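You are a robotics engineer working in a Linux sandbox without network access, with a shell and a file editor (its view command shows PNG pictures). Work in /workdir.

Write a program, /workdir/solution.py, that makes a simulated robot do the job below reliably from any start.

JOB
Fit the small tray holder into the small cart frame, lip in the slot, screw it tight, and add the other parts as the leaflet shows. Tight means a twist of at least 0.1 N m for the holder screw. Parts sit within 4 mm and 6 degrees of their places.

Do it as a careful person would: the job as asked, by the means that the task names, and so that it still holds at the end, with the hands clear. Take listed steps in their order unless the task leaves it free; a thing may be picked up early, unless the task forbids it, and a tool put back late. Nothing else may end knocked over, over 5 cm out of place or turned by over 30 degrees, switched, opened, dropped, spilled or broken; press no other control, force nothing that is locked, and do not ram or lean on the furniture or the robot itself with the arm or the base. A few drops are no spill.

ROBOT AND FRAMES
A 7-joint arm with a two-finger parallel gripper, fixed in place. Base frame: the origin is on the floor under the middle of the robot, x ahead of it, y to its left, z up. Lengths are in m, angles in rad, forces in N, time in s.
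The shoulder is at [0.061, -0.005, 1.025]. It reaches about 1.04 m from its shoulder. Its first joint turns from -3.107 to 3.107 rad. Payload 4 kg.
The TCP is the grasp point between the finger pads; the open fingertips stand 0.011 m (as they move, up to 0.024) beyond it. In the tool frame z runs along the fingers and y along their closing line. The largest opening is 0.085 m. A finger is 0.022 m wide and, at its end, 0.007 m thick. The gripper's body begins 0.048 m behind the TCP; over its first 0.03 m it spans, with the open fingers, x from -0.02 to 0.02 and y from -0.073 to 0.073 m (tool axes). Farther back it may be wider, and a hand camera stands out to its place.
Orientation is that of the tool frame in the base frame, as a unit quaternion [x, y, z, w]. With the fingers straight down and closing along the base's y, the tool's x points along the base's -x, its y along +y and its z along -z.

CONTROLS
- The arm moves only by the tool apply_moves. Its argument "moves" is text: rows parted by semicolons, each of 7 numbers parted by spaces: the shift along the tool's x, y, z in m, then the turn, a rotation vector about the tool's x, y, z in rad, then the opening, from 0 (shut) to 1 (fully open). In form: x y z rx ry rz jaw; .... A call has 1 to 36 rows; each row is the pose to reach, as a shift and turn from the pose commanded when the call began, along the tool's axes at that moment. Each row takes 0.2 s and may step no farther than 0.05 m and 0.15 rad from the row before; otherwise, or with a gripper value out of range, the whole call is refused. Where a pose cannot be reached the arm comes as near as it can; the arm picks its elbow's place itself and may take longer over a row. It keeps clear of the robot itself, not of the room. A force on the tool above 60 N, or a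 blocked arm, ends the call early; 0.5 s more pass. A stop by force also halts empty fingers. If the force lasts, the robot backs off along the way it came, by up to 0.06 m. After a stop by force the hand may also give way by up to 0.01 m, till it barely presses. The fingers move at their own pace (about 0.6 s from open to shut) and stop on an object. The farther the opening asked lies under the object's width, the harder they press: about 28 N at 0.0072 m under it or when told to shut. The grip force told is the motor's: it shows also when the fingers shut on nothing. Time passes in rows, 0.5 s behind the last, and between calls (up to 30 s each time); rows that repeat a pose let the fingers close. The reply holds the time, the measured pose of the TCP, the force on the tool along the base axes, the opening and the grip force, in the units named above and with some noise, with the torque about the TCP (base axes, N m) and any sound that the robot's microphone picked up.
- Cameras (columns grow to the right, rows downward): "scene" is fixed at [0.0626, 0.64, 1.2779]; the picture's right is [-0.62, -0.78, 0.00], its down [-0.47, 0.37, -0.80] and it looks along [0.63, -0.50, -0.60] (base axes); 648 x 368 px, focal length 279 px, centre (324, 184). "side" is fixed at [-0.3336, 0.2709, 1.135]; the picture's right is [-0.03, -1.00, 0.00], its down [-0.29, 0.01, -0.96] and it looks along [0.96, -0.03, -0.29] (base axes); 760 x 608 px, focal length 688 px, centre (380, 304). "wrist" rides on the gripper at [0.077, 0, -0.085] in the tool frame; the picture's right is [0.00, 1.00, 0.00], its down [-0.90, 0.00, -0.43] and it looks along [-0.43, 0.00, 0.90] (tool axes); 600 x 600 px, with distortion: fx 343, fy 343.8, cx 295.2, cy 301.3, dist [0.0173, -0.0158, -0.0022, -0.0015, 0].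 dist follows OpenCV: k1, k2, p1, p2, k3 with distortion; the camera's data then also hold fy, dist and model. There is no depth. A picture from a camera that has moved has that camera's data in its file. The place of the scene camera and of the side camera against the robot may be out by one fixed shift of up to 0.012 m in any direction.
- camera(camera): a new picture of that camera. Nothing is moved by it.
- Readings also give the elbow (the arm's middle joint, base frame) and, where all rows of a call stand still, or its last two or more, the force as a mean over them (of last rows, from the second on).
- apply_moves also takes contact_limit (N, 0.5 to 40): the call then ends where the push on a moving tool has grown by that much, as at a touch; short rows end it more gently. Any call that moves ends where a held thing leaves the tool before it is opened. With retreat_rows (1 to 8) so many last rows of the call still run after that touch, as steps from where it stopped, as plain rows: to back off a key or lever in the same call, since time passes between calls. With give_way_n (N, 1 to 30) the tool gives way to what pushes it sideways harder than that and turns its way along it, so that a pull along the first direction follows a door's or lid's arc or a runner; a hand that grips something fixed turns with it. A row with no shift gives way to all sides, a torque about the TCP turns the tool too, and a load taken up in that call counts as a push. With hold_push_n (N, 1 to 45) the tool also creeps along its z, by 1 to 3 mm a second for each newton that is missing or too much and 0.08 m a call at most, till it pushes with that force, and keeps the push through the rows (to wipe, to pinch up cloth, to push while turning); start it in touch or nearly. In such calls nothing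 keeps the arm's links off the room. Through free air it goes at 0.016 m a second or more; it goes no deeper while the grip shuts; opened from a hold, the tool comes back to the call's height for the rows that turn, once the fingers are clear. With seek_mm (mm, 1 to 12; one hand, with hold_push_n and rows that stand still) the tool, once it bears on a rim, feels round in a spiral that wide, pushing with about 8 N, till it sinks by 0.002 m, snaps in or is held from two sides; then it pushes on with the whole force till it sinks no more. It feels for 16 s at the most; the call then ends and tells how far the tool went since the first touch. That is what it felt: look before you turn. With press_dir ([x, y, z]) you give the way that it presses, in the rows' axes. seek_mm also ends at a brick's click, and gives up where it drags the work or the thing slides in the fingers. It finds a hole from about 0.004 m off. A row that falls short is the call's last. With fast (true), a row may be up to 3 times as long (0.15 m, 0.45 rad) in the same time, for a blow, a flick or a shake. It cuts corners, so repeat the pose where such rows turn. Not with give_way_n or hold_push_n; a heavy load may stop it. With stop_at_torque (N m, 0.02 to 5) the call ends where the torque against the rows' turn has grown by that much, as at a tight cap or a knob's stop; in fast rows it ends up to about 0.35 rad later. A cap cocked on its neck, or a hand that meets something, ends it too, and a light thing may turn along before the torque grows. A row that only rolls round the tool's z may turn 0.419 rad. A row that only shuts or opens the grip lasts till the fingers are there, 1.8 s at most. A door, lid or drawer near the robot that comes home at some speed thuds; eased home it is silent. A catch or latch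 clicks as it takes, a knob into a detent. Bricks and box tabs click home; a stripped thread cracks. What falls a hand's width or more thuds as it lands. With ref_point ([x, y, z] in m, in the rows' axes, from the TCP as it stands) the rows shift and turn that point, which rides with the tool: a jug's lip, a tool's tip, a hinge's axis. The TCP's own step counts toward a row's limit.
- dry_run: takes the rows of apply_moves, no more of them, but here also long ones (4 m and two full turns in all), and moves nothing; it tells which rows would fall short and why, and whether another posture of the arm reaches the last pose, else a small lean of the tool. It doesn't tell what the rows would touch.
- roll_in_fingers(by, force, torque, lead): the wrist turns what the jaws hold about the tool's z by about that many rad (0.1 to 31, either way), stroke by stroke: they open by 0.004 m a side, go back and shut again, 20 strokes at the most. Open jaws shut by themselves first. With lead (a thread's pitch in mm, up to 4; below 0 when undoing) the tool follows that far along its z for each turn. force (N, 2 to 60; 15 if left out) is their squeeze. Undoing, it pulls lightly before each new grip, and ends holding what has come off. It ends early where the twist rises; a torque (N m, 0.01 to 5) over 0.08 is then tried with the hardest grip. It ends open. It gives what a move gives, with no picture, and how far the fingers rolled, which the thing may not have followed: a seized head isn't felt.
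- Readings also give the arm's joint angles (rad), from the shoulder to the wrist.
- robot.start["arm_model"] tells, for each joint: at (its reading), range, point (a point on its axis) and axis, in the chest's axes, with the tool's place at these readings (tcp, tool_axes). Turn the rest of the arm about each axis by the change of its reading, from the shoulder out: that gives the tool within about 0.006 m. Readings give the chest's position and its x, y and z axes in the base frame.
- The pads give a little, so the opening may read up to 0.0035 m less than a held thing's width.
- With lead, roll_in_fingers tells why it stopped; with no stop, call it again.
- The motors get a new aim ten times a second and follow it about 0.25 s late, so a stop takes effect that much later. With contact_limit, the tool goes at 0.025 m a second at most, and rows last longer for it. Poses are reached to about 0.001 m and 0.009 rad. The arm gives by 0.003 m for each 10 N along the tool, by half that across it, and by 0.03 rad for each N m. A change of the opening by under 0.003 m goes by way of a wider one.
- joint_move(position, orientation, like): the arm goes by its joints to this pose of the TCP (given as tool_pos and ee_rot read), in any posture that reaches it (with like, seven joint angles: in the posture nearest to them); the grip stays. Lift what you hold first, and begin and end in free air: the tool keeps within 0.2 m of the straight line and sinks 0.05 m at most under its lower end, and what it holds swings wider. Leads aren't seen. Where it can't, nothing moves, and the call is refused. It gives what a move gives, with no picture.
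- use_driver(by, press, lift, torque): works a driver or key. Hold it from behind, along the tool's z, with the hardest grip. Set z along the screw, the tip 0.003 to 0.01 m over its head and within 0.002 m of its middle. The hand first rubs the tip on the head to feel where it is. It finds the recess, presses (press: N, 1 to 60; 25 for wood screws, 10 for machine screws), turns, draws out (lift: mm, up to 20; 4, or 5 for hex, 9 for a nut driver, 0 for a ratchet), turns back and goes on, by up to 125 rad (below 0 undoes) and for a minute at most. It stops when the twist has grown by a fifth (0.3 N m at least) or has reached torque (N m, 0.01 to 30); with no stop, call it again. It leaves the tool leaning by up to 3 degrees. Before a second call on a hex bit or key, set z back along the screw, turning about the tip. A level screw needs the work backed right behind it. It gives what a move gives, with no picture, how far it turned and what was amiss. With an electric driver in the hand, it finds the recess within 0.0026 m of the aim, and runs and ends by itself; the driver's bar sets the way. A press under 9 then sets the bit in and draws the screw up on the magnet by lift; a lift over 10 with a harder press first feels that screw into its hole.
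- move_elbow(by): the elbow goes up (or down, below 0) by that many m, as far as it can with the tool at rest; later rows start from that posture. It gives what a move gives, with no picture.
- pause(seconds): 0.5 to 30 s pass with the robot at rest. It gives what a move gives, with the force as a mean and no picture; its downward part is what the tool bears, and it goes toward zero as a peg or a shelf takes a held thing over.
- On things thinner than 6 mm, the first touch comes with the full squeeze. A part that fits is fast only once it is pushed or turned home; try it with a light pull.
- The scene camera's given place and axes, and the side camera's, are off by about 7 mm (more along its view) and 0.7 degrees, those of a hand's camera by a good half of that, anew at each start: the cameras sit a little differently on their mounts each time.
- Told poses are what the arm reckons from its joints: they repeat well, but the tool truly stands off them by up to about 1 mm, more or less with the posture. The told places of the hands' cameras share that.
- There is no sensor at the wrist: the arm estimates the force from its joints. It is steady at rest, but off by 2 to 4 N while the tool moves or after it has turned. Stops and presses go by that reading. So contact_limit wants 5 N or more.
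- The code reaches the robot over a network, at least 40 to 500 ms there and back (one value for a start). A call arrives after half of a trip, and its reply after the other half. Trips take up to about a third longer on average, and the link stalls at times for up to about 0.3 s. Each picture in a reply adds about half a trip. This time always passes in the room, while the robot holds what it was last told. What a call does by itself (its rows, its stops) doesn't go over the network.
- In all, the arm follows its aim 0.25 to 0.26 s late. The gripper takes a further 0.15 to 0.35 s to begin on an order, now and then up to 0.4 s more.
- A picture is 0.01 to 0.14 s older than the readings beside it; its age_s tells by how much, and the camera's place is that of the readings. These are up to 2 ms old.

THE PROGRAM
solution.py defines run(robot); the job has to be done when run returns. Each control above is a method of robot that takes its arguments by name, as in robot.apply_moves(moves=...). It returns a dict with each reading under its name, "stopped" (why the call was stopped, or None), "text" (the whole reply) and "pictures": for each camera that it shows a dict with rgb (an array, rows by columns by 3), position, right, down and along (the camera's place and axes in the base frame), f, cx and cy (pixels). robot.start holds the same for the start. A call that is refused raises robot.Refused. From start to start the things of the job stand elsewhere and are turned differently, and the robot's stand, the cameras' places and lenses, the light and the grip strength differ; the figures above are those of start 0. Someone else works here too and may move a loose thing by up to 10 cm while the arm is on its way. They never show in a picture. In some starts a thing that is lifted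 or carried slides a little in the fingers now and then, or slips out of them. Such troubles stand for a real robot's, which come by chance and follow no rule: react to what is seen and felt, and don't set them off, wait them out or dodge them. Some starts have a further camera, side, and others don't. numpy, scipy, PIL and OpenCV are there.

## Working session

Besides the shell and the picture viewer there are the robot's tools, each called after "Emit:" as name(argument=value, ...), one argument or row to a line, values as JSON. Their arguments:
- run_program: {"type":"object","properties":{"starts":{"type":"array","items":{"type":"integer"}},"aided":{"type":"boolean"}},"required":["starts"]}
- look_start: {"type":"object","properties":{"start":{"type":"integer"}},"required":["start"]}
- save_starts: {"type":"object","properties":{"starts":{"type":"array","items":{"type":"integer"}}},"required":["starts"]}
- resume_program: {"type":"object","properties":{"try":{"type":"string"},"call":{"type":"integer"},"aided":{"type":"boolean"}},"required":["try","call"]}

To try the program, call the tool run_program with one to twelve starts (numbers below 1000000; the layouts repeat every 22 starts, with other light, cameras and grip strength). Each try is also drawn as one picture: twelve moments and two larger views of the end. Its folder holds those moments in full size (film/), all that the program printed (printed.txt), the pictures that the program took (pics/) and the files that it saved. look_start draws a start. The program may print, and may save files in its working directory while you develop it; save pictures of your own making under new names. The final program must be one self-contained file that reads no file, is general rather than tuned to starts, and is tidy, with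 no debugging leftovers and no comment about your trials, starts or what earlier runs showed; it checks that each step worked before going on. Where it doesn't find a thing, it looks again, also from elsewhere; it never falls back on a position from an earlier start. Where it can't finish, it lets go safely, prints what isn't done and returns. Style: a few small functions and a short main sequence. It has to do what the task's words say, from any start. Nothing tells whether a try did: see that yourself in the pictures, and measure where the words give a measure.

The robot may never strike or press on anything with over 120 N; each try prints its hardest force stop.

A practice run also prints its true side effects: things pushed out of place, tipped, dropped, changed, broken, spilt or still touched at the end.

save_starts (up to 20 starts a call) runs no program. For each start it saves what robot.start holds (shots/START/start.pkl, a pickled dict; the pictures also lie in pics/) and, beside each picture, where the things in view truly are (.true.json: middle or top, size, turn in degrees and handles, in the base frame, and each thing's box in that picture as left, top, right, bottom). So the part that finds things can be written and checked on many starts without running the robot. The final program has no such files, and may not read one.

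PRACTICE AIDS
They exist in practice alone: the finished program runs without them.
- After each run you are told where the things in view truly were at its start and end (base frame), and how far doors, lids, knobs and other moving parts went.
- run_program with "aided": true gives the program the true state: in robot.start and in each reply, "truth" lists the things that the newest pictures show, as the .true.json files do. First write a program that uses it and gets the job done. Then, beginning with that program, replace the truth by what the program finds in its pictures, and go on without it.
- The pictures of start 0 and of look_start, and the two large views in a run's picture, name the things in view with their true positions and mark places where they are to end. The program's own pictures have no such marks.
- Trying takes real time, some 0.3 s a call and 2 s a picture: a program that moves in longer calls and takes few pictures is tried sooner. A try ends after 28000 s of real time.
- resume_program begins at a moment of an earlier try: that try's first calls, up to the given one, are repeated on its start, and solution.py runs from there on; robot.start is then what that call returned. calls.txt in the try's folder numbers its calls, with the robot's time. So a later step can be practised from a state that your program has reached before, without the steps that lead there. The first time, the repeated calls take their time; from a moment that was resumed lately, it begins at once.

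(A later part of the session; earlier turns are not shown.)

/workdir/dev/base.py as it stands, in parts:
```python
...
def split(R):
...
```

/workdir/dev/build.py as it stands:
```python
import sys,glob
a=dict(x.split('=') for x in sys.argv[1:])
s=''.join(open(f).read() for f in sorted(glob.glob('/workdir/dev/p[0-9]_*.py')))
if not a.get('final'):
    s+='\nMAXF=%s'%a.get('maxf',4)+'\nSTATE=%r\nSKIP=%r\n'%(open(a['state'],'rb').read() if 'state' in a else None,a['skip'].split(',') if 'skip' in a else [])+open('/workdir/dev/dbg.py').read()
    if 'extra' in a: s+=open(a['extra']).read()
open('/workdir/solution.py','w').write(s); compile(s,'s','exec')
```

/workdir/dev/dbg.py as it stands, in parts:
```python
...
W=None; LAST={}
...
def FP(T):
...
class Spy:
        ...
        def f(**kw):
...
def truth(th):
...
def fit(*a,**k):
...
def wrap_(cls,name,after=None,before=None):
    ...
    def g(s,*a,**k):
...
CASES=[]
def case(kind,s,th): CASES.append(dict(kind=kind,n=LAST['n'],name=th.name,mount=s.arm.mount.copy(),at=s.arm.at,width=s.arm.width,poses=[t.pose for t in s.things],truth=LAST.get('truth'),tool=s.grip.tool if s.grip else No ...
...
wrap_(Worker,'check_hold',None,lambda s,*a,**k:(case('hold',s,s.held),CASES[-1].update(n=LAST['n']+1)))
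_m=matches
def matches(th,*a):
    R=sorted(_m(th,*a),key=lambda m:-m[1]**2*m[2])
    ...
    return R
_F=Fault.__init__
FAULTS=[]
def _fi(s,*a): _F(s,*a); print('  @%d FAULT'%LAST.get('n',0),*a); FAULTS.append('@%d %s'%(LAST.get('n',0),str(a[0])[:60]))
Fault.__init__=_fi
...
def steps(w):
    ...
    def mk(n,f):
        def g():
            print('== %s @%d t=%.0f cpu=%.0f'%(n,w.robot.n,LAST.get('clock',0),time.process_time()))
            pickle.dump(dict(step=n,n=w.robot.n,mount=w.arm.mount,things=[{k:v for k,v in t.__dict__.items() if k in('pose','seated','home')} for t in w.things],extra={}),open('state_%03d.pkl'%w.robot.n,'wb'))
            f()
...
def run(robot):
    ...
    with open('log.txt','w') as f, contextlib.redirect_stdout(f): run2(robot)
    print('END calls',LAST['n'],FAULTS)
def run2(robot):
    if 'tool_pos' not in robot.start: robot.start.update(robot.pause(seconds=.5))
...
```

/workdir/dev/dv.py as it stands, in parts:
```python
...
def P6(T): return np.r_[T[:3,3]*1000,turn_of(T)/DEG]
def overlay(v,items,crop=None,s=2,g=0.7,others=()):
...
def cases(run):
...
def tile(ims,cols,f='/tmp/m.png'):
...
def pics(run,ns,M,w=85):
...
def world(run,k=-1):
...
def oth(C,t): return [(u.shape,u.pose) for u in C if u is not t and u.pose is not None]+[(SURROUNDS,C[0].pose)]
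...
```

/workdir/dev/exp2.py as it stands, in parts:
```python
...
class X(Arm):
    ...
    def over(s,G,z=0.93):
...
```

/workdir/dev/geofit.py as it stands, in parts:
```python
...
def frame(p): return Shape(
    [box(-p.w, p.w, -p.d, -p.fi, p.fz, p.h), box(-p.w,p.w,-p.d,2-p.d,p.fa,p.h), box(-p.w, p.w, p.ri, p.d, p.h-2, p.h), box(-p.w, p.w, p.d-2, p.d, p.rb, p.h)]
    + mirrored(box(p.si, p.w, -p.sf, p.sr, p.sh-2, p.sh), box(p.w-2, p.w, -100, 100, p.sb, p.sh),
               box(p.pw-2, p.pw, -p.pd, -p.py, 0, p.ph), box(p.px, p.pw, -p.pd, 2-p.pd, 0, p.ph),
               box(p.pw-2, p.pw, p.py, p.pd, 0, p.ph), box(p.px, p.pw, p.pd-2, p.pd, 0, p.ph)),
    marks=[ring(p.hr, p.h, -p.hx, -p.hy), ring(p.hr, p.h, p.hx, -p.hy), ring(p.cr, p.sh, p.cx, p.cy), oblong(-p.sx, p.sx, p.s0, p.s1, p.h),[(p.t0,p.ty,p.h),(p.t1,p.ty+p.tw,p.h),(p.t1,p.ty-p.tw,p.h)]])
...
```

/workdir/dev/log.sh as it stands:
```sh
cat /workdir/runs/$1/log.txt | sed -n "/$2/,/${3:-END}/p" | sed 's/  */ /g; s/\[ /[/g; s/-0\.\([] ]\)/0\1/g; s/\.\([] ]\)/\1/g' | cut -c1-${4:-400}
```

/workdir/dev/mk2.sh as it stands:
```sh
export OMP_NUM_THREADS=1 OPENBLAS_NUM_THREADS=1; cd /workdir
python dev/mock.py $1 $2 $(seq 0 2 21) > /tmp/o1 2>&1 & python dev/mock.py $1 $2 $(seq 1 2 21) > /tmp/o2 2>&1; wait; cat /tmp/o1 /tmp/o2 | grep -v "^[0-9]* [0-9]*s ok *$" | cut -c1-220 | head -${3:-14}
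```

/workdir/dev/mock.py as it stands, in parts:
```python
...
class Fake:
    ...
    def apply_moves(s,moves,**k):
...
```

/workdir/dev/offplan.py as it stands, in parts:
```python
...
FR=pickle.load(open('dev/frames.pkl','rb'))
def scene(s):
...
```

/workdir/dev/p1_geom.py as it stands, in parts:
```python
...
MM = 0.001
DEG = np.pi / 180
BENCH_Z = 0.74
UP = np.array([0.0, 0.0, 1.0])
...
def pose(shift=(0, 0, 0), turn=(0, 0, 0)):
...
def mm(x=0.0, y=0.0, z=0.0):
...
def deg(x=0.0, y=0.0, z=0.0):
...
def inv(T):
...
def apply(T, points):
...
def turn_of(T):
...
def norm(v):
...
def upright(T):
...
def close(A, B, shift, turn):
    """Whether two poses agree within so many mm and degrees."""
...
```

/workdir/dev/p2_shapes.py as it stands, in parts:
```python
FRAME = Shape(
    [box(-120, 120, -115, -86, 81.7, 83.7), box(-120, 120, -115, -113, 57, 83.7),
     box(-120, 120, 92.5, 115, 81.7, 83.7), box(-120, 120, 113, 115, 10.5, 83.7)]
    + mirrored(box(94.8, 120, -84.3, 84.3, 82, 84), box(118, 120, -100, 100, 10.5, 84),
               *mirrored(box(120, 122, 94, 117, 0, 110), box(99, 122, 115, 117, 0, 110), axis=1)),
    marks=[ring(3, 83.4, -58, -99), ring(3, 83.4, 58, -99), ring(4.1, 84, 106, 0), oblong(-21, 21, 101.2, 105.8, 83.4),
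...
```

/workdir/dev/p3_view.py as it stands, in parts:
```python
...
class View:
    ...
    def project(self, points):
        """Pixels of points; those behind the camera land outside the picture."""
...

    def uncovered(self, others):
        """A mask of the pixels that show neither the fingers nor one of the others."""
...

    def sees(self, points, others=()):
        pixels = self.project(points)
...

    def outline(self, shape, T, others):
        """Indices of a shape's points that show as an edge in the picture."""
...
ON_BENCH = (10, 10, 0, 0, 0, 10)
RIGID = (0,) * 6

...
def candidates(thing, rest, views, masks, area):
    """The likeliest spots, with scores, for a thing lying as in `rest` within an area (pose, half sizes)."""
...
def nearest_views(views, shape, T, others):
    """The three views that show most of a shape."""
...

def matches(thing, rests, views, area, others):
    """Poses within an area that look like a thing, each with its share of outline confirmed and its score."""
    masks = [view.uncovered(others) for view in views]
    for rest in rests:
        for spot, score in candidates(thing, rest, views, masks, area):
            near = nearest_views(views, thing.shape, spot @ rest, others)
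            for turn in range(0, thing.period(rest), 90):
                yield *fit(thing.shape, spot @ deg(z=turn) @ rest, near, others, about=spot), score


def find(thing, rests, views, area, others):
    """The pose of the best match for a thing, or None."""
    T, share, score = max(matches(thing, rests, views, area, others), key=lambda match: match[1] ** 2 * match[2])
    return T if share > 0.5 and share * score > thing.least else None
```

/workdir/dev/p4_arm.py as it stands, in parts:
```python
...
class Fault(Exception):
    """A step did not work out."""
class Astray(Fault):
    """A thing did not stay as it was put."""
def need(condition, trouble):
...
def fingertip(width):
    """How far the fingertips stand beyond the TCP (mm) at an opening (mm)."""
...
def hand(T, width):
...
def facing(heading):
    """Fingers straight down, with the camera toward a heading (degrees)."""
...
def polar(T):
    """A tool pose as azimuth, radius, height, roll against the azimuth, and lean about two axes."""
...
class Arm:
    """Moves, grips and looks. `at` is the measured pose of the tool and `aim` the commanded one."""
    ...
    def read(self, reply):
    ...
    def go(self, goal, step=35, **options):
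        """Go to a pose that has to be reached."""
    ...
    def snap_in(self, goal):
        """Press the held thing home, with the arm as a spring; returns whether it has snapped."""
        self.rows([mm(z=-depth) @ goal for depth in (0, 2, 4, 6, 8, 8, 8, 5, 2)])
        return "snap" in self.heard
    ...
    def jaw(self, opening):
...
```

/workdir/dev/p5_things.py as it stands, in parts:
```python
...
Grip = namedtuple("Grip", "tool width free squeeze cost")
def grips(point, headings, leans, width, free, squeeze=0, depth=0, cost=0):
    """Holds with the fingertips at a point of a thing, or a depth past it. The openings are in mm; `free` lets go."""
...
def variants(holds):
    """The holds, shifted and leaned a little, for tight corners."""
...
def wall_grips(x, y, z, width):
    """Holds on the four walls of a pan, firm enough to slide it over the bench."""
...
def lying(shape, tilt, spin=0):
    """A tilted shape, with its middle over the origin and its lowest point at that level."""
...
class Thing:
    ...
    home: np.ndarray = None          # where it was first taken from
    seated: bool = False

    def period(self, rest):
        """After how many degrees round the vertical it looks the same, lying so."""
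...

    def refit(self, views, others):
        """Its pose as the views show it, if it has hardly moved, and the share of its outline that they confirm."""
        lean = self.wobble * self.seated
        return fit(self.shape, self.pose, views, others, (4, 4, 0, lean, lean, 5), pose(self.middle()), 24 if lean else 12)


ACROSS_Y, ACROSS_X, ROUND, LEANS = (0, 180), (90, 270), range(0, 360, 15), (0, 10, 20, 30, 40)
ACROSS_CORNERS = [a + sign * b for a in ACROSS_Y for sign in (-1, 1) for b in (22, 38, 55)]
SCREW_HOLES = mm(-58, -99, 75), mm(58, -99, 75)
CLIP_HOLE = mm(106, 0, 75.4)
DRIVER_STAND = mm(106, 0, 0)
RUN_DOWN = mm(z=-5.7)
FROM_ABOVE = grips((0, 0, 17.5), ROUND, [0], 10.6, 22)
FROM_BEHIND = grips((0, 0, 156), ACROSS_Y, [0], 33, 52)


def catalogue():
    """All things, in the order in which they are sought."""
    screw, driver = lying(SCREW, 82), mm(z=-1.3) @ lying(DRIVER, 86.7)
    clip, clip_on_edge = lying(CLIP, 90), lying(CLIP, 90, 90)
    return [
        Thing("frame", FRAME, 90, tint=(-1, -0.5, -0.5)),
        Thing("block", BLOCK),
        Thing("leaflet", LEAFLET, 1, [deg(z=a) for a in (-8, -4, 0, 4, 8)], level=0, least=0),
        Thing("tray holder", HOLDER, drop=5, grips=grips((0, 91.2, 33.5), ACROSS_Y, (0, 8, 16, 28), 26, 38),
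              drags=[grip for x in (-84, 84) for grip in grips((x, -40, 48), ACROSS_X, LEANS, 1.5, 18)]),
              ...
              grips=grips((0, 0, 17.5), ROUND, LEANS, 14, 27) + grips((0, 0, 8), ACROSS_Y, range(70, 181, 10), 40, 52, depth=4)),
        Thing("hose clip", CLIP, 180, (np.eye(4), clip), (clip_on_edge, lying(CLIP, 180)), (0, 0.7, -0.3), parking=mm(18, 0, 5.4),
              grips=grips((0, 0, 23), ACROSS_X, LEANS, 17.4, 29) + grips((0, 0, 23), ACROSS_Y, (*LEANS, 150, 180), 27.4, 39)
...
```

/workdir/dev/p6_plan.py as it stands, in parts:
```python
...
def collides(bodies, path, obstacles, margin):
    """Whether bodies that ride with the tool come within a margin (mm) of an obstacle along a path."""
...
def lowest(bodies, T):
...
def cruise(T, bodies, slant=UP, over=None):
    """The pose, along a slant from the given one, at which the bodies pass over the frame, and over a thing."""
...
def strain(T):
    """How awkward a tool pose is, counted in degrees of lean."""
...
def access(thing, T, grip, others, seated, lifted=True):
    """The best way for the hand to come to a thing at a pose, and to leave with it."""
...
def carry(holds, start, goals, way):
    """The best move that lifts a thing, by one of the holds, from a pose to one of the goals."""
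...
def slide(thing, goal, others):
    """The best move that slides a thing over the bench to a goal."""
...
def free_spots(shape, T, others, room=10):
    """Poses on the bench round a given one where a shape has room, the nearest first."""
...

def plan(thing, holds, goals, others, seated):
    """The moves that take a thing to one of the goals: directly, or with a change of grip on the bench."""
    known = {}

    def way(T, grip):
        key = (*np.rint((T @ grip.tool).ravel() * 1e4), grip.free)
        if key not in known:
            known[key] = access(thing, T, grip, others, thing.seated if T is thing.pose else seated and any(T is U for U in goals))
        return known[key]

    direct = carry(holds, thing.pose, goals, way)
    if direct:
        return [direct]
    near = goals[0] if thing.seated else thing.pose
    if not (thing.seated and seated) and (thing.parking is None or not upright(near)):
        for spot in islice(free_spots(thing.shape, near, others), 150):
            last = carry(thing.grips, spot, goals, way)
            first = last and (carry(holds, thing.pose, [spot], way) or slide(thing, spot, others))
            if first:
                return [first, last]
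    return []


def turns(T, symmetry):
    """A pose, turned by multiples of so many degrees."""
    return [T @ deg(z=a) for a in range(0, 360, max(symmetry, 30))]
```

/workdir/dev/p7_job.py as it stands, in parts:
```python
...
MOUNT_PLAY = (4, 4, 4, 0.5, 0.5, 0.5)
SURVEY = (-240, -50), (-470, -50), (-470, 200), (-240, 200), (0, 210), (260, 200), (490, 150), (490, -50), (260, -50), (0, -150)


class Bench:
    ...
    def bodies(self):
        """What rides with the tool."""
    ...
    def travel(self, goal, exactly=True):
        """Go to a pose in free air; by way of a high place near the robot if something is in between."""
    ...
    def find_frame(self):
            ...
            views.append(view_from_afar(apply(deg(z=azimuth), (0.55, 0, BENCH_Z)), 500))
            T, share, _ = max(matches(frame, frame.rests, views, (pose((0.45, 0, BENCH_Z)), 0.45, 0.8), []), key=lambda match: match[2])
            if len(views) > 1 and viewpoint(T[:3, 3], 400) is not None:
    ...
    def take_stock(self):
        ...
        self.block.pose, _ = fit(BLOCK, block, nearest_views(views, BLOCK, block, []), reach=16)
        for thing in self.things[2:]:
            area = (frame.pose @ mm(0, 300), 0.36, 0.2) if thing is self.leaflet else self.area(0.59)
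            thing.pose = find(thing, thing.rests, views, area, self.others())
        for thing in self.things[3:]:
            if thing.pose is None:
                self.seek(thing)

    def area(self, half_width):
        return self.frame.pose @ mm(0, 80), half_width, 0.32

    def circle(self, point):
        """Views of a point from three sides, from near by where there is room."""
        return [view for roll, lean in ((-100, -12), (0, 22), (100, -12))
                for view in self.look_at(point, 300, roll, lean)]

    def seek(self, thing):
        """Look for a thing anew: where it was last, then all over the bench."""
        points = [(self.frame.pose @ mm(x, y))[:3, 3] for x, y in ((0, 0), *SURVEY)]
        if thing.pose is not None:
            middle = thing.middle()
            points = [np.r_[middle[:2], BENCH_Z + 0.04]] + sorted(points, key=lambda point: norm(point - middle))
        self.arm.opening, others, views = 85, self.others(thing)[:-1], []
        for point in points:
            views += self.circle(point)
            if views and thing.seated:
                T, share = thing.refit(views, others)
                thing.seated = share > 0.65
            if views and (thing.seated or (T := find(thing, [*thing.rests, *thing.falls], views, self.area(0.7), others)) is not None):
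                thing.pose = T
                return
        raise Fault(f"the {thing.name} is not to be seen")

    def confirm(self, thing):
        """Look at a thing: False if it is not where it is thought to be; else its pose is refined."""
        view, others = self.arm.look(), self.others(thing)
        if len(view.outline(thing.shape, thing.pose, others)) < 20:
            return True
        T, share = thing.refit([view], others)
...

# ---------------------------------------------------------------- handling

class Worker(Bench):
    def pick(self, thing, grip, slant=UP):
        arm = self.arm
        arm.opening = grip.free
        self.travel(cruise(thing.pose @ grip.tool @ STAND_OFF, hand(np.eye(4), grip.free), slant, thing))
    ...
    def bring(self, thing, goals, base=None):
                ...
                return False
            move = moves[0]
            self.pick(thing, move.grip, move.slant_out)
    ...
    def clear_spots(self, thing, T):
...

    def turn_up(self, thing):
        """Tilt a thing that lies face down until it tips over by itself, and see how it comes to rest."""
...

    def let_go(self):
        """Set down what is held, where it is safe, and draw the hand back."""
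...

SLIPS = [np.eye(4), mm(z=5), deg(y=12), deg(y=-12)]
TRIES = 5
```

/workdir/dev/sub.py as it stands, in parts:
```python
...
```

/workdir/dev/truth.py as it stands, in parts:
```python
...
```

```bash
cd /workdir
grep -A3 "pick foil" runs/046_start{8,9,12,2}/log.txt | grep -E " w [0-9]|pick" | cut -c1-140
cat > /tmp/a.py <<'E'
exec(open('/workdir/dev/dv.py').read())
ims=[]
for run,k,rng in (('046_start11',11,range(141,150)),('046_start15',9,range(55,64)),('046_start19',7,range(227,234))):
    C=world(run); c=pickle.load(open('/workdir/runs/%s/cases.pkl'%run,'rb')); t=C[k]
    if k==11: t.pose=[q for q in c if q['n']<=135][-1]['poses'][k]
    if k==9: t.pose=C[0].pose@mm(-260,110,14)
    V=pics(run,rng,c[-1]['mount'])[:3]
    print(run,[ '%.2f'%t.refit([v],oth(C,t))[1] for v in V],t.refit(V,oth(C,t))[1]); t.seated=True; t.wobble=t.wobble or 8
    T,s=t.refit(V,oth(C,t)); print(s,P6(inv(t.pose)@T))
    ims+=[overlay(v,[(t.shape,T)],(400,330),4 if k!=7 else 1.5,others=oth(C,t)) for v in V]
tile(ims,3)
E
python /tmp/a.py
```

```text
runs/046_start8/log.txt:  @319 pick foil insert [ 240.7 -142.5   -0. ] y73 t0.0 roll/lean [13. -0. -0.] w 77
runs/046_start8/log.txt-   w 73.6 f 4.4
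runs/046_start9/log.txt:  @291 pick foil insert [478.2 -57.2   0. ] y52 t0.0 roll/lean [24. -0. 10.] w 77
runs/046_start9/log.txt-   w 73.2 f 4.9
runs/046_start12/log.txt:  @313 pick foil insert [454.1   9.8   0. ] y173 t0.0 roll/lean [-48.  -0.  10.] w 77
runs/046_start12/log.txt-   w 73.6 f 5.8
runs/046_start2/log.txt:  @318 pick foil insert [ 435.4 -136.7    0. ] y104 t0.0 roll/lean [-10.   0.  10.] w 6
runs/046_start2/log.txt-   w 4.8 f 37.0
046_start11 ['0.93', '0.95', '0.94'] 0.8719512195121951
0.8888888888888888 [ 1.76 -2.29  0.13  6.52 -2.74  0.11]
046_start15 ['0.50', '0.66', '0.57'] 0.41192411924119243
0.5128205128205128 [-0.3  -3.91 -0.02 -2.56 -0.06  6.27]
046_start19 ['0.71', '0.51', '0.56'] 0.4943820224719101
0.5836065573770491 [ 0.16  1.85 -0.05  0.83 -2.21  2.71]
```

View /tmp/m.png

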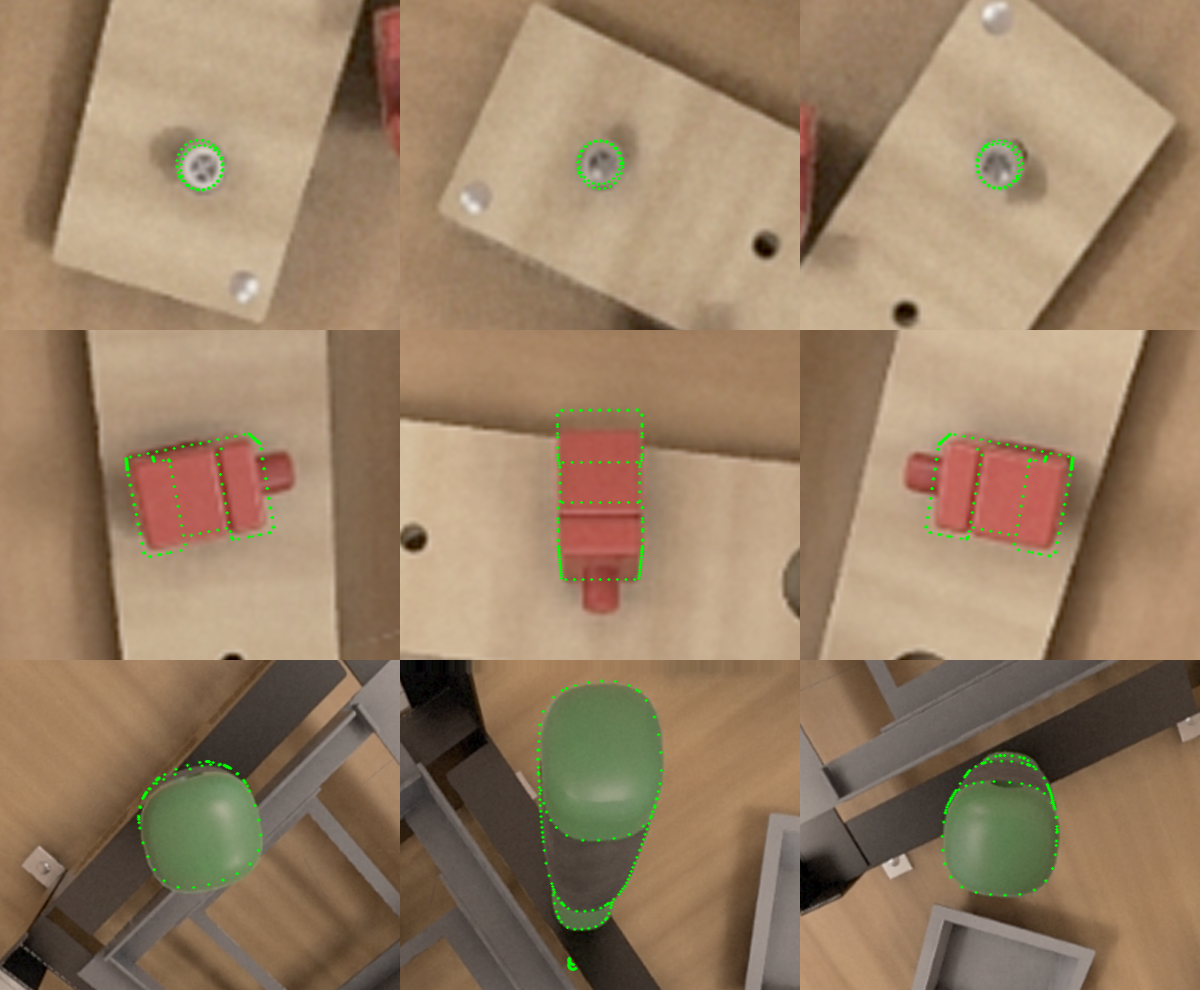

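```bash
cd /workdir; sh dev/log.sh 046_start12 "push in the hose" END 170 | head -24;  sh dev/log.sh 046_start9 "push in the hose" END 170 | head -14; cat dev/from_case.py; cat dev/offplan.py | head -30
```

```text
== push in the hose clip @371 t=1140 cpu=44
 @371 pick hose clip [9.7 135.3 0 ] y168 t0.0 roll/lean [-1 0 -15] w 17.4
 @374 confirm hose clip 0.80 moved [-0.3 0.8 0 0 0 -0.1] [9.8 134.4 0 ] y168 t0.0 TRUE d[0.1 1 -0.2] t0
 w 17.9 f 20.7
 @381 hold hose clip w17.9 ['0.81', '0.82', '0.81', '0.82'] [0.3 1 -0.7 1.2 -0.2 -0.2] TRUE d[-0.3 0.8 0.6] t1
 @381 over [-256.6 100.1 5.4] y-150 t0.0 roll/lean [15 0 -14]
 @383 hold hose clip w17.9 ['0.86', '0.85', '0.85', '0.82'] [0.2 0.1 -0.5 -0.4 -0.4 -0.1] TRUE d[-0.8 1.2 1.4] t1
 base 1.00 [0.1 -0.2]
 @385 apply_moves [-260.4 105.9 60.6] [-1.3, 0.1, 2.1] 0.0179 {'stopped': 'stopped in row 11: the force on the tool changed by as much '}
 @386 apply_moves [-260.6 105.9 60.6] [-2.5, 0.2, 0.1] 0.0179 {'stopped': 'stopped in row 5: the force on the tool changed by as much a'}
 @387 apply_moves [-260.8 104.7 52.1] [-1.1, -2.4, 0.9] 0.0179 {'stopped': 'stopped in row 3: it sank and bears again, or is held from t', 'the tool went since the first 
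 release at [-256.6 98.2 7 ] y-150 t0.9
 @391 confirm hose clip 0.85 moved [0.6 -0.3 0 0 0 0.2] [-257.4 100.1 5.4] y-150 t0.0 TRUE d[0.3 0.4 -0.6] t0
 @392 pick hose clip [-257.4 100.1 5.4] y-150 t0.0 roll/lean [-75 0 0] w 27.4
 @395 confirm hose clip 0.81 moved [0 0.2 0 0 0 0.1] [-257.3 99.9 5.4] y-150 t0.0 TRUE d[0.3 0.6 -0.6] t0
 w 28.1 f 21.2
 @403 hold hose clip w28.1 ['0.77', '0.77', '0.62', '0.64'] [0 -0.1 -1.2 0 0.2 -0.3] TRUE d[0.1 0.2 0.7] t1
 @403 over [106 0 75.4] y180 t0.0 roll/lean [-66 0 0]
 @405 hold hose clip w28.1 ['0.79', '0.78', '0.79', '0.80'] [0.6 0 0.5 -0.1 -0.8 0 ] TRUE d[0.3 -0.3 1.2] t1
 base 0.76 [0.2 -0.3]
 @408 apply_moves [106.4 0.3 123.2] [-2.5, 0.0, 5.6] 0.0281 {'heard': 'snap'}
 release at [105.9 0.2 75.6] y-180 t0.3
 @412 confirm hose clip 0.41 moved [0.1 0 0 0 0 1 ] [106 0 75.4] y180 t0.0 TRUE d[0.1 0.1 1.4] t0
 @413 FAULT the hose clip does not sit as it should
== push in the hose clip @345 t=1081 cpu=45
 @345 pick hose clip [-257 100.1 5.4] y-0 t0.0 roll/lean [84 0 0] w 27.4
 @348 confirm hose clip 0.84 moved [-0.5 0 0 0 0 0 ] [-257.5 100.1 5.4] y-0 t0.0 TRUE d[-0.2 -0.2 -0.6] t0
 w 28.1 f 40.1
 @356 hold hose clip w28.1 ['0.69', '0.70', '0.69', '0.59'] [-1 0.1 -1.6 -0.9 1.9 -0.4] TRUE d[-0.2 0.5 1.6] t0
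 @356 over [106 0 75.4] y180 t0.0 roll/lean [-53 -1 -2]
 @358 hold hose clip w28.1 ['0.72', '0.72', '0.73', '0.71'] [0.2 0.5 0.6 0.4 -1.4 0.3] TRUE d[0 0.7 1.2] t2
 base 0.84 [0.1 0.5]
 @361 apply_moves [105.4 0.6 123.4] [-2.4, 2.2, 5.4] 0.0281 {'heard': 'snap'}
 release at [106.1 -0.4 75.3] y-180 t0.2
 @364 confirm hose clip 0.71 moved [-0.4 0.7 0 0 0 -0.5] [106.4 -0.7 75.4] y179 t0.0 TRUE d[-1.1 0.9 1.4] t0
END calls 366 cpu 46 ['@86 the tray holder is not where it was']
# usage: from_case.py RUN N < body  -> builds solution.py that restores the case at call N and runs body(w)
import sys,pickle,subprocess
run,n=sys.argv[1],int(sys.argv[2])
c=[c for c in pickle.load(open('/workdir/runs/%s/cases.pkl'%run,'rb')) if c['n']<=n and c['name']!='frame'][-1]
open('/tmp/x.py','w').write('''
CASE=pickle.loads(%r)
%s
def steps(w):
    global W; W=w; c=CASE; w.arm.mount[:]=c['mount']; w.robot.n=LAST['n']=%d; w.arm.opening=min(85,w.arm.width)
    for t,T in zip(w.things,c['poses']): t.pose=T
    th=next(t for t in w.things if t.name==c['name'])
    if c['kind']=='hold': w.held=th; w.grip=Grip(c['tool'],c['width'],c['width']+18,0,0); w.arm.opening=0
    return [('x',lambda:body(w))]
'''%(pickle.dumps(c),sys.stdin.read(),n))
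subprocess.run('python /workdir/dev/build.py extra=/tmp/x.py',shell=True)
exec(open('/workdir/dev/dv.py').read())
FR=pickle.load(open('dev/frames.pkl','rb'))
def scene(s):
    F=FR[s]; F=pose((F[0,3],F[1,3],.74),np.arctan2(F[1,0],F[0,0])*UP); C=catalogue(); C[0].pose=F; C[1].pose=F@mm(-275,100); C[2].pose=F@mm(*{8:(4,208),9:(73,209),10:(3,240),15:(50,237)}.get(s,(0,225)))
    tr=truth_of(s)
    if s==10: tr.append(dict(name='screwdriver',centre=(.528,.497,.755),yaw=-18,tilt=0))
    for th in C[3:]:
        key={'first screw':'r screw','second screw':'r screw','screwdriver':'driver'}.get(th.name,th.name)
        t=next((t for t in tr if key in t['name']),None)
        if not t: continue
        tr.remove(t); T=pose((*t['centre'][:2],.74))@deg(z=t['yaw'])
        if 'holder' in th.name: T=T@mm(0,3.5)
        if 'driver' in th.name: T=T@deg(z=180)@th.rests[0]
        if 'clip' in th.name and t['centre'][2]<.752: T=T@th.rests[1]
        th.pose=T
    return F,C
if __name__=='__main__':
  for s in map(int,sys.argv[1:]):
    F,C=scene(s); fr,bl,le,ho,tray,cup,foil,dr,st,cl,s1,s2=C; t0=time.time()
    def others(t): return [(SURROUNDS,F)]+[(u.shape,u.pose) for u in C if u is not t and u.pose is not None]
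    def bring(t,goals,seated=True,tag=''):
        if t.pose is None: return
        t1=time.time(); P=plan(t,t.grips,goals,others(t),seated) or plan(t,variants(t.grips),goals,others(t),seated); a=t.pose; txt=''
        if not P and t.parking is not None and not tag and not t.seated: bring(t,turns(bl.pose@t.parking,1),tag='V'); return bring(t,goals)
        if not P and tag=='P': print(t.name,'later',end=' '); return
        for m in P:
            txt+='[%s%d/%d c%d]'%('S' if m.slide else '',norm(polar(a@m.grip.tool)[4:])/DEG+.5,norm(polar(m.goal@m.grip.tool)[4:])/DEG+.5,m.cost); a=m.goal
        print(t.name[-5:]+tag,txt or 'NONE!','%.0fs'%(time.time()-t1) if time.time()-t1>3 else '',end=' '); t.pose=P[-1].goal if P else goals[0]; t.seated=seated
    print(s,end=': ')
    for t in (s1,s2,cl,st,cup)*2:
```

```bash
cd /workdir; cp -r dev /tmp/dev_046; cat > /tmp/e.py <<'E'
exec(open('/workdir/dev/sub.py').read())
# ---- view
cut('p3_','    def uncovered','    def sees','''    def uncovered(self, others, level):
        """A mask of the pixels that show neither the fingers nor what the others have above a level."""
        mask = np.ones(self.rgb.shape[:2], np.float32)
        for points in [apply(T, solid) for shape, T in self.blockers + list(others) for solid in shape.solids]:
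            if len(points := points[points[:, 2] > level - MM]):
                cv2.fillConvexPoly(mask, cv2.convexHull(self.project(points).round().astype(np.int32)), 0)
        return cv2.erode(mask, np.ones((5, 5)), borderValue=0)

''')
sub('p3_','RIGID = (0,) * 6','ANYHOW = (10,) * 6\nRIGID = (0,) * 6\nMatch = namedtuple("Match", "pose share score seated", defaults=(0.45, False))')
cut('p3_','def matches','','''def matches(thing, rests, views, area, others):
    """Poses within a level area that look like a thing, each with its share of outline confirmed and its score."""
    level = area[0][2, 3]
    masks, play = [view.uncovered(others, level) for view in views], ANYHOW if level > BENCH_Z + MM else ON_BENCH
    for rest in rests:
        for spot, score in candidates(thing, rest, views, masks, area):
            near = nearest_views(views, thing.shape, spot @ rest, others)
            for turn in range(0, thing.period(rest) * (score > thing.least), 90):
                yield Match(*fit(thing.shape, spot @ deg(z=turn) @ rest, near, others, play, spot), score)


def settled(shape, T, others):
    """A pose, let down from above until the shape meets the bench or one of the others."""
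    T = pose((BENCH_Z - apply(T, shape.points)[:, 2].min()) * UP) @ mm(z=128) @ T
    for fall in (64, 32, 16, 8, 4):
        if not collides([(shape, np.eye(4))], [T, mm(z=-fall) @ T], others, 0):
            T = mm(z=-fall) @ T
    return T


def perches(thing, views, others):
    """Matches for a thing that has fallen from its last pose and may lie askew on the others."""
    middle, draw, found = pose(thing.middle()), np.random.default_rng(0).normal, []
    for spread in np.linspace(0, 1, 120):
        T = settled(thing.shape, mm(*draw(0, 50 * spread, 2)) @ middle @ deg(*draw(0, 30 * spread, 3) * [1, 1, 0.4])
                    @ inv(middle) @ thing.pose, others)
        found.append(fit(thing.shape, T, views, others, ANYHOW, reach=24))
    for T, _ in sorted(found, key=lambda f: -f[1])[:8]:
        for _ in range(3):
            T, share = fit(thing.shape, T, views, others, ANYHOW, reach=24)
            yield Match(T, share)


def best_match(thing, found, views, others):
    """The best of the matches for a thing, or None if none is good enough."""
    good = [m for m in found if m.share > 0.5 and m.share * m.score > thing.least
            and apply(m.pose, thing.shape.points)[:, 2].min() > BENCH_Z - 4 * MM
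            and sum(len(view.outline(thing.shape, m.pose, others)) for view in views) > 40]
    return max(good, key=lambda m: m.share ** 2 * m.score, default=None)


''')
# ---- things
sub('p5_','''    seated: bool = False
''','''    seats: tuple = ()                # the seats that it has been taken to
    seated: bool = False
''')
cut('p5_','    def refit','ACROSS_Y, ACROSS_X','''    def refit(self, views, others):
        """Its pose as the views show it, if it has hardly moved, and the share of its outline that they confirm."""
        lean = self.wobble * self.seated
        return fit(self.shape, self.pose, views, others, (4, 4, 0, lean, lean, 5), pose(self.middle()), 24 if lean else 12)

    def laid(self):
        """The pose on the bench that is most like its present one."""
        rest = max([*self.rests, *self.falls], key=lambda R: R[2, :3] @ self.pose[2, :3])
        T = self.pose @ inv(rest)
        return pose((*T[:2, 3], BENCH_Z), np.arctan2(T[1, 0] - T[0, 1], T[0, 0] + T[1, 1]) * UP) @ rest

    def rough_grips(self):
        """Holds from all sides on a small thing as it lies, good enough to take it into the open."""
        points, holds = apply(self.pose, self.shape.points), []
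        for heading, lean, side in product(ROUND if self.parking is not None else (), (0, 20, -20, 40, -40), (0, 20, -20)):
            T = pose(points.mean(0)) @ facing(heading) @ deg(y=lean) @ deg(x=side)
            span = apply(inv(T), points)[:, 1] / MM
            width = np.ptp(span)
            T = T @ mm(0, span.min() + width / 2, 5 - fingertip(width))
            T = pose(max(0, points[:, 2].min() + 1.3 * MM - lowest(hand(np.eye(4), width), T)) * UP) @ T
            holds.append(Grip(inv(self.pose) @ T, width, width + 9, 0, width + abs(side)))
        return holds


''')
sub('p5_','mm(106, 0, 75.4)','mm(106, 0, 76.8)'); sub('p5_','mm(18, 0, 5.4)','mm(18, 0, 4.8)')
sub('p4_','(0, 2, 4, 6, 8, 8, 8, 5, 2)','(1, 4, 6, 8, 10, 10, 10, 6, 3)')
# ---- plan
cut('p6_','def plan(','def turns','''def plan(thing, holds, goals, others, seated):
    """The moves that take a thing to one of the goals by one of the holds: directly, or with a change of grip on the bench."""
    known = {}

    def way(T, grip):
        key = (*np.rint((T @ grip.tool).ravel() * 1e4), grip.free)
        if key not in known:
            known[key] = access(thing, T, grip, others, thing.seated if T is thing.pose else seated and any(T is U for U in goals))
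        return known[key]

    def by_way_of_bench(first_holds):
        first_holds = [grip for grip in first_holds if way(thing.pose, grip).cost < np.inf]
        for spot in islice(free_spots(thing.shape, near, others), 150 if first_holds or thing.drags else 0):
            last = carry(holds, spot, goals, way)
            first = last and (carry(first_holds, thing.pose, [spot], way) or slide(thing, spot, others))
            if first:
                return [first, last]
        return []

    near = goals[0] if thing.seated else thing.laid()
    steady = not (thing.seated and seated) and (thing.parking is None or not upright(near))
    for choice in (holds, variants(holds)):
        direct = carry(choice, thing.pose, goals, way)
        if moves := [direct] if direct else steady and by_way_of_bench(choice):
            return moves
    return []


''')
# ---- job
cut('p7_','''        for thing in self.things[2:]:
            area''','    def confirm','''        for thing in self.things[2:]:
            area = (frame.pose @ mm(0, 300), 0.36, 0.2) if thing is self.leaflet else (frame.pose @ mm(0, 80), 0.59, 0.32)
            match = best_match(thing, matches(thing, thing.rests, views, area, self.others()), views, self.others())
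            thing.pose = match and match.pose
        for thing in self.things[3:]:
            if thing.pose is None:
                self.seek(thing)

    def search(self, thing, point, fell_here):
        """Look at a place from three sides: the best match for a thing there, or None."""
        others = self.others(thing)[:-1]
        views = [view for roll, lean in ((-100, -12), (0, 22), (100, -12)) for view in self.look_at(point, 300, roll, lean)]
        if not views:
            return None
        found = [Match(*fit(thing.shape, seat, views, others, (2, 2, 2, 5, 5, 5), reach=16), seated=True) for seat in thing.seats]
        for level in LEVELS[:1 if thing.parking is None else None]:
            area = pose((*point[:2], BENCH_Z + level * MM)), *[0.16 + thing.shape.radius] * 2
            found += matches(thing, [*thing.rests, *thing.falls], views, area, others)
        match = best_match(thing, found, views, others)
        if fell_here and thing.parking is None and not (match and match.share > 0.7):
            match = best_match(thing, found + list(perches(thing, views, others)), views, others)
        return match

    def seek(self, thing):
        """Look for a thing anew: where it was last, then all over the bench."""
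        points, last = [(self.frame.pose @ mm(x, y))[:3, 3] for x, y in ((0, 0), *SURVEY)], None
        if thing.pose is not None:
            last = np.r_[thing.middle()[:2], BENCH_Z + 0.04]
            points = [last] + sorted(points, key=lambda point: norm(point - last))
        self.arm.opening = 85
        for point in points:
            if match := self.search(thing, point, point is last):
                thing.pose, thing.seated = match.pose, match.seated
                return
        raise Fault(f"the {thing.name} is not to be seen")

''')
sub('p7_','T, share, _ = max(matches(frame, frame.rests, views, (pose((0.45, 0, BENCH_Z)), 0.45, 0.8), []), key=lambda match: match[2])','T = max(matches(frame, frame.rests, views, (pose((0.45, 0, BENCH_Z)), 0.45, 0.8), []), key=lambda m: m.score).pose')
sub('p5_','Thing("frame", FRAME, 90, tint=(-1, -0.5, -0.5))','Thing("frame", FRAME, 90, tint=(-1, -0.5, -0.5), least=0)')
sub('p7_','''(260, -50), (0, -150)
''','''(260, -50), (0, -150)
LEVELS = 0, 16, 50, 69, 88  # mm: the bench, and just over the block, the holder's floor, the tray's and the rails
''')
sub('p7_','''

SLIPS = [np.eye(4), mm(z=5), deg(y=12), deg(y=-12)]
TRIES = 5
''','')
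sub('p7_','''# ---------------------------------------------------------------- handling
''','''# ---------------------------------------------------------------- handling

SLIPS = [np.eye(4), mm(z=5), deg(y=12), deg(y=-12)]
TRIES = 6

''')
cut('p7_','    def bring(','            move = moves[0]','''    def bring(self, thing, goals, base=None, holds=None):
        """Take a thing to one of the goals; False if there is no way to do so."""
        for _ in range(3):
            moves = plan(thing, holds or thing.grips, goals, self.others(thing), base is not None)
            if not moves:
                return False
''')
cut('p7_','    def turn_up','    def let_go','''    def lay_down(self, thing, T, holds=None):
        """Let a thing come to rest in the open from about a given pose, and see how it does."""
        with suppress(Astray):
            goals = [U for turn in (0, 180) for U in self.clear_spots(thing, pose(T[:3, 3]) @ deg(z=turn) @ pose(-T[:3, 3]) @ T)]
            need(self.bring(thing, goals, holds=holds), f"the hand cannot get at the {thing.name}")
        self.seek(thing)

    def turn_up(self, thing):
        """Tilt a thing that lies face down until it tips over by itself."""
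        for face_down, tilt in ((-0.9, 120), (-0.3, 25)):
            if thing.pose[2, 2] < face_down:
                self.lay_down(thing, pose((*thing.middle()[:2], BENCH_Z + 3 * MM)) @ lying(thing.shape, tilt))

    def set_aside(self, thing):
        """Take a thing out of the way: into its hole in the block if it has one, else to a free spot."""
        if thing.parking is None:
            return need(self.bring(thing, self.clear_spots(thing, thing.laid())), f"the hand cannot get at the {thing.name}")
        for _ in range(2):
            with suppress(Cornered):
                self.turn_up(thing)
                if self.bring(thing, turns(self.block.pose @ thing.parking, 1), self.block):
                    return
            self.lay_down(thing, mm(z=2) @ thing.laid(), thing.rough_grips())
        raise Fault(f"the {thing.name} cannot be stood up")

    def in_frame(self, T):
        return T is not None and abs(apply(inv(self.frame.pose), T[:3, 3])[:2]).max() < 120 * MM

    def put(self, thing, base, seat):
        pass

''')
E
echo
```

```text
(no output)
```

```bash
cd /workdir; python - <<'E'
s=open('/tmp/e.py').read()
s=s[:s.index("cut('p7_','    def turn_up'")]
s+='''
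cut('p7_','    def turn_up','    def let_go',\'\'\'    def set_aside(self, thing):
        """Take a thing to where it is easier to get at: upright into its hole in the block, or else into the open.

        What lies face down is tilted until it tips over by itself.
        """
        if thing.parking is not None and self.bring(thing, turns(self.block.pose @ thing.parking, 1), self.block):
            return
        ways = [(thing.laid(), thing.grips), (mm(z=2) @ thing.laid(), thing.rough_grips())]
        if thing.pose[2, 2] < -0.3:
            ways[0] = mm(z=3) @ thing.laid(lying(thing.shape, 120 if thing.pose[2, 2] < -0.9 else 25)), thing.grips
        with suppress(Astray):
            need(any(self.bring(thing, self.clear_spots(thing, T), holds=holds) for T, holds in ways if holds),
                 f"the hand cannot get at the {thing.name}")
        self.seek(thing)

    def in_frame(self, T):
        return abs(apply(inv(self.frame.pose), T[:3, 3])[:2]).max() < 120 * MM

    def put(self, thing, base, seat, holds=None):
        """Put a thing into its seat in another, unless it sits there."""
        for _ in range(5):
            goals = turns(base.pose @ seat, thing.symmetry)
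            if (thing.seated and any(map(thing.sits, goals)) and thing is not self.clip) or self.bring(thing, goals, base, holds):
                return
            self.set_aside(thing)
        raise Fault(f"the {thing.name} cannot be brought in")

\'\'\')
sub('p5_',\'\'\'    def laid(self):
        """The pose on the bench that is most like its present one."""\'\'\',\'\'\'    def sits(self, goal):
        slack = (3.5 + self.wobble, 5 if self.symmetry > 1 else 30) if self.seated else (8, 30)
        return close(self.pose @ pose(self.shape.middle), goal @ pose(self.shape.middle), *slack)

    def laid(self, tilted=None):
        """The pose on the bench that is most like its present one, or a tilted one that faces the same way."""\'\'\')
sub('p5_','T[0, 0] + T[1, 1]) * UP) @ rest','T[0, 0] + T[1, 1]) * UP) @ (rest if tilted is None else tilted)')
cut('p7_','        middle = pose(thing.shape.middle)\\n        seen','    def bring',\'\'\'        seen = self.confirm(thing)
        arm.go(cruise(arm.aim, self.bodies(), slant, thing), 20)
        if not (seen and thing.sits(goal)) or "pop" in arm.heard:
            raise Astray(f"the {thing.name} does not sit as it should")

\'\'\')
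sub('p7_',\'\'\'        arm, thing = self.arm, self.held
        arm.jaw(self.grip.free)
        thing.pose, thing.seated, self.held = goal, seated, None
\'\'\',\'\'\'        arm, thing = self.arm, self.held
        arm.heard = ""
        arm.jaw(self.grip.free)
        thing.pose, thing.seated, self.held = goal, seated, None
        thing.seats += (goal,) * seated
\'\'\')
sub('p7_',\'\'\'            self.travel(cruise(mm(z=thing.rise) @ goal\'\'\',\'\'\'            thing.seats += (goal,) * seated
            self.travel(cruise(mm(z=thing.rise) @ goal\'\'\')
sub('p4_','return "snap" in self.heard','return self.heard.endswith("snap")')
sub('p5_','FROM_BEHIND =','PRESSING = grips((0, 0, 23), ACROSS_Y, (0, 10), 27.4, 39)\\nFROM_BEHIND =')
sub('p8_','CLIP_HOLE))','CLIP_HOLE, PRESSING))')
sub('p5_','def wall_grips(x, y, z, width):','def wall_grips(x, y, z, width, squeeze=0):')
sub('p5_','Holds on the four walls of a pan, firm enough to slide it','Holds on the four walls of a pan, to slide it')
sub('p5_','[lean], width, width + 16)]','[lean], width, width + 16, squeeze)]')
sub('p5_','wall_grips(45.3, 35.3, 25, 6)','wall_grips(45.3, 35.3, 25, 6, 4)')
'''
exec(s)
E
cat > dev/drop.py <<'E'

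# ---- forced drops (dev only)
RNG=np.random.default_rng(int(time.time()*1e3)%2**31); DROPPED=set(); DUE=[None]
_pk=Worker.pick
def _pick2(s,th,g,*a):
    DUE[0]=None; _pk(s,th,g,*a)
    if th.name not in DROPPED and any(k in th.name for k in DROP) and not any(g is q for q in list(FROM_ABOVE)+list(th.drags)): DUE[0]=LAST['clock']+RNG.uniform(2.5,13)
Worker.pick=_pick2
_rows=Arm.rows
def _rows2(s,poses,**o):
    if DUE[0] and W.held and LAST['clock']+.2*len(poses)+.5>DUE[0] and len(poses)>1 and 'seek_mm' not in o:
        k=int(np.clip((DUE[0]-LAST['clock'])/.2,0,len(poses)-1)); P=(poses+[poses[-1]]*4)[:k+3]; DUE[0]=None; DROPPED.add(W.held.name); g=W.grip
        mv="; ".join(" ".join("%.6f"%v for v in (*T[:3,3],*turn_of(T),(s.opening if i<k else g.free)/85)) for i,T in enumerate(inv(s.aim)@U for U in P))
        r=s.robot.apply_moves(moves=mv); s.aim=P[-1]; s.read(r); _rows(s,[s.aim]*3); _rows(s,[s.aim]); print('  @%d DROP'%LAST['n'],W.held.name,FP(s.at@inv(g.tool)))
        return 'the held thing left the tool'
    return _rows(s,poses,**o)
Arm.rows=_rows2
_at=Worker.attempt
def _attempt(s,step,th,*a):
    try: _at(s,step,th,*a); RESULT.append(th.name[-5:]+('+' if th.name in DROPPED else ''))
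    except (Fault,s.robot.Refused) as e:
        RESULT.append('FAIL %s: %s'%(th.name,str(e)[-40:]))
        if th is s.holder or step==s.set_aside: raise
        th.pose=None if th is not s.tray else th.pose
Worker.attempt=_attempt
if FAST:
    Worker.start_screw=lambda s,screw,hole: s.put(screw,s.frame,hole)
    Worker.tighten=lambda s,hole: s.travel(mm(z=60)@cruise(min(turns(s.frame.pose@hole,1),key=lambda T:strain(T@s.grip.tool))@s.grip.tool,s.bodies()))
E
python - <<'E'
exec(open('/workdir/dev/sub.py').read())
sub('dbg',"print('END calls',LAST['n'],FAULTS)\n","print('END calls',LAST['n'],RESULT or FAULTS)\nRESULT=[]\n")
cut('dbg','_m=matches','_F=Fault','''_bm=best_match
def best_match(th,found,*a):
    found=sorted(found,key=lambda m:-m[1]**2*m[2]); m=_bm(th,found,*a); alt=[r for r in found if not m or norm((r[0]-m[0])[:3,3])>.02]
    if m or alt: print('   match',th.name,FP(m[0])+' %.2f/%.2f %d'%m[1:] if m else None,'alt %s %.2f/%.2f'%(FP(alt[0][0]),*alt[0][1:3]) if alt else '',truth(NS(name=th.name,shape=th.shape,pose=m[0])) if m and len(a[0])<4 else '')
    return m
from types import SimpleNamespace as NS
wrap_(Bench,'search',lambda s,b,r,th,p,f:(case('search',s,th),CASES[-1].update(n0=b,point=p,fell=f,seats=th.seats,match=r and tuple(r))),lambda s,*a:LAST['n'])
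''')
sub('dbg',"print('  @%d FAULT'%LAST.get('n',0),*a)","print('  @%d FAULT'%LAST.get('n',0),*a,(np.round(LAST['joint angles'],2).tolist(),LAST.get('text','')[:300]) if 'reach' in str(a[0]) else '')")
sub('dbg',"if k in('pose','seated','home')","if k in('pose','seated','home','seats')")
sub('build',"if 'extra' in a:","if 'drop' in a: s+='\\nDROP=%r;FAST=%s\\n'%(a['drop'].split(','),a.get('fast',1))+open('/workdir/dev/drop.py').read()\n    if 'extra' in a:")
E
python dev/build.py drop=none maxf=99; python dev/mock.py 0 2 19 | head; time sh dev/mk2.sh seed=1 fall
```

```text
0 14s ok  ['reach@129', 'reach@153'] 
2 18s ok  ['reach@143', 'reach@167'] 
19 12s ok  ['reach@111', 'reach@135'] 
Still running in the background as job /tmp/bash_jobs.1000/5a91250bdcf4 (pid 8621).
```

```bash
cd /workdir; cat /tmp/o1 /tmp/o2 | cut -c1-200
```

```text
0 34s ok  ['reach@129', 'reach@153'] 
2 18s ok  ['reach@143', 'reach@167'] 
4 11s ok   
6 22s ok   
8 177s ['Stopped: the hand cannot get at the grease cup. Not done: cl'] ['@18 the hand cannot get at the grease cup']  [ -14.4 -101.8    0. ] y10 t0.0 
10 34s ok   
12 21s ok   
14 10s ok   
16 4s ok ['@72 the hand cannot get at the screwdriver']  n attempt
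  File "solution.py", line 1237, in put_back
ValueError: matmul: Input operand 0 does not have enough dimensions (has 0, gufunc core with signature (n?,k),(k,m?)->(n?,m?) requires 1)
END calls 72 cpu 331 ['@72 the hand cannot get at the screwdriver', '@72 the hand cannot get at the screwdriver', '@72 the hand cannot get at the screwdriver', '@72 the hand cannot get at the screwdri

18 16s ok   
20 31s ok   
1 24s ok   
3 44s ok  ['reach@28'] 
5 309s ['Stopped: the hand cannot get at the strainer. Not done: clea'] ['@36 the hand cannot get at the strainer']  [-76.1  85.8   0. ] y161 t0.0 
7 31s ok   
9 14s ok   
```

```bash
cd /workdir; kill -- -$(cat /tmp/bash_jobs.1000/5a91250bdcf4/pid); sed -i 's/s.travel(mm(z=60)@cruise/s.travel(cruise/' dev/drop.py; cat > /tmp/a.py <<'E'
exec(open('/workdir/dev/offplan.py').read().split("if __name")[0])
print([(s,*(FR[s][:2,3]*1000).round().astype(int).tolist(),round(np.arctan2(FR[s][1,0],FR[s][0,0])/DEG)) for s in range(22)])
F,C=scene(int(sys.argv[1])); t=C[int(sys.argv[2])]; O=[(FRAME,F),(C[2].shape,C[2].pose)]
t0=time.time()
for y in (90,70,45,-45,-70,-90):
    row=''
    for x in (0,45,70,95):
        t.pose=F@mm(x,y); G=sorted(t.rough_grips(),key=lambda g:g.cost+strain(t.pose@g.tool))
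        g=next((g for g in G if access(t,t.pose,g,O,False).cost<np.inf),None)
        h=next((g for g in t.grips if access(t,t.pose,g,O,False).cost<np.inf),None)
        k=next((g for g in t.grips if access(t,t.pose,g,O,False,False).cost<np.inf),None)
        row+=' %s%s%s'%('R' if g else '.','G' if h else '.','s' if k else '.')
    print(y,row,flush=True)
print(time.time()-t0)
E
export OMP_NUM_THREADS=1 OPENBLAS_NUM_THREADS=1; python /tmp/a.py 5 8 > /tmp/o1 & python /tmp/a.py 5 10 | tail -7; wait; cat /tmp/o1
```

```text
90  RGs ..s ... ...
70  RGs RGs ... ...
45  RGs RGs RGs R..
-45  RGs RGs RGs R..
-70  RGs RGs R.. ...
-90  ..s ... ... ...
14.519570112228394
[(0, 520, 298, -45), (1, 584, -58, -90), (2, 596, 160, -45), (3, 332, -416, -135), (4, 633, -203, -90), (5, 580, -159, -90), (6, 531, -151, -90), (7, 426, -413, -90), (8, 384, 371, -45), (9, 480, -205, -90), (10, 477, 50, -90), (11, 581, -59, -90), (12, 525, -111, -90), (13, 526, -100, -90), (14, 442, -305, -134), (15, 531, -204, -91), (16, 581, -314, -135), (17, 534, -107, -90), (18, 475, -154, -90), (19, 578, -259, -90), (20, 516, 231, -45), (21, 586, 156, -45)]
90  .Gs ... ... ...
70  RGs RGs ... ...
45  RGs RGs RGs R..
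-45  RGs RGs RGs R..
-70  RGs RGs ... ...
-90  ..s ... ... ...
14.745773077011108
```

```bash
cd /workdir; python - <<'E'
exec(open('/workdir/dev/sub.py').read())
sub('p5_',"(0, 20, -20, 40, -40), (0, 20, -20)):","(0, 22, -22, 45, -45), (0, 22, -22, 45, -45)):")
E
cat > /tmp/a.py <<'E'
exec(open('/workdir/dev/offplan.py').read().split("if __name")[0])
F,C=scene(int(sys.argv[1])); t=C[int(sys.argv[2])]; O=[(FRAME,F),(C[2].shape,C[2].pose)]
t0=time.time()
for y in (90,70,-70,-90):
    row=''
    for x in (0,45,70,90):
        t.pose=F@mm(x,y); key=lambda g:g.cost+strain(t.pose@g.tool); G=sorted(t.rough_grips(),key=key)
        g=next((g for g in G if access(t,t.pose,g,O,False,False).cost<np.inf),None); k='R'
        if not g: g=next((g for g in sorted(variants(G),key=key) if access(t,t.pose,g,O,False,False).cost<np.inf),None); k='V'
        row+=' %-16s'%(k+str((polar(t.pose@g.tool)[3:]/DEG).round().astype(int)).replace('  ',' ') if g else '.')
    print(y,row,flush=True)
print(time.time()-t0)
E
export OMP_NUM_THREADS=1 OPENBLAS_NUM_THREADS=1; python /tmp/a.py 5 8 > /tmp/o1 & python /tmp/a.py 5 10 | tail -7; wait; cat /tmp/o1
```

```text
90  R[14 0 22]       R[ 13 -21 23]    R[-155  43 -24]  .               
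70  R[15 0 0]        R[-11  0 22]     R[ 1 -21 23]     R[-17 -17 46]   
-70  R[ 4  0 -22]     R[-113  0  45]   R[-110  0  45]   R[ 66 -17 -46]  
-90  R[ 19  0 -22]    R[-126  0  45]   R[-130  17  46]  V[ 49 -34 -45]  
10.241509437561035
90  R[14 0 22]       R[ 13 -21 23]    R[ 25 -43 24]    .               
70  R[15 0 0]        R[ 18 -22  0]    R[-19 -17 46]    .               
-70  R[ 4  0 -22]     R[ 12 -21 -23]   R[-110  0  45]   V[121 42 -20]   
-90  V[ 19  0 -22]    R[-126  0  45]   R[-130  17  46]  .               
16.61638832092285
```

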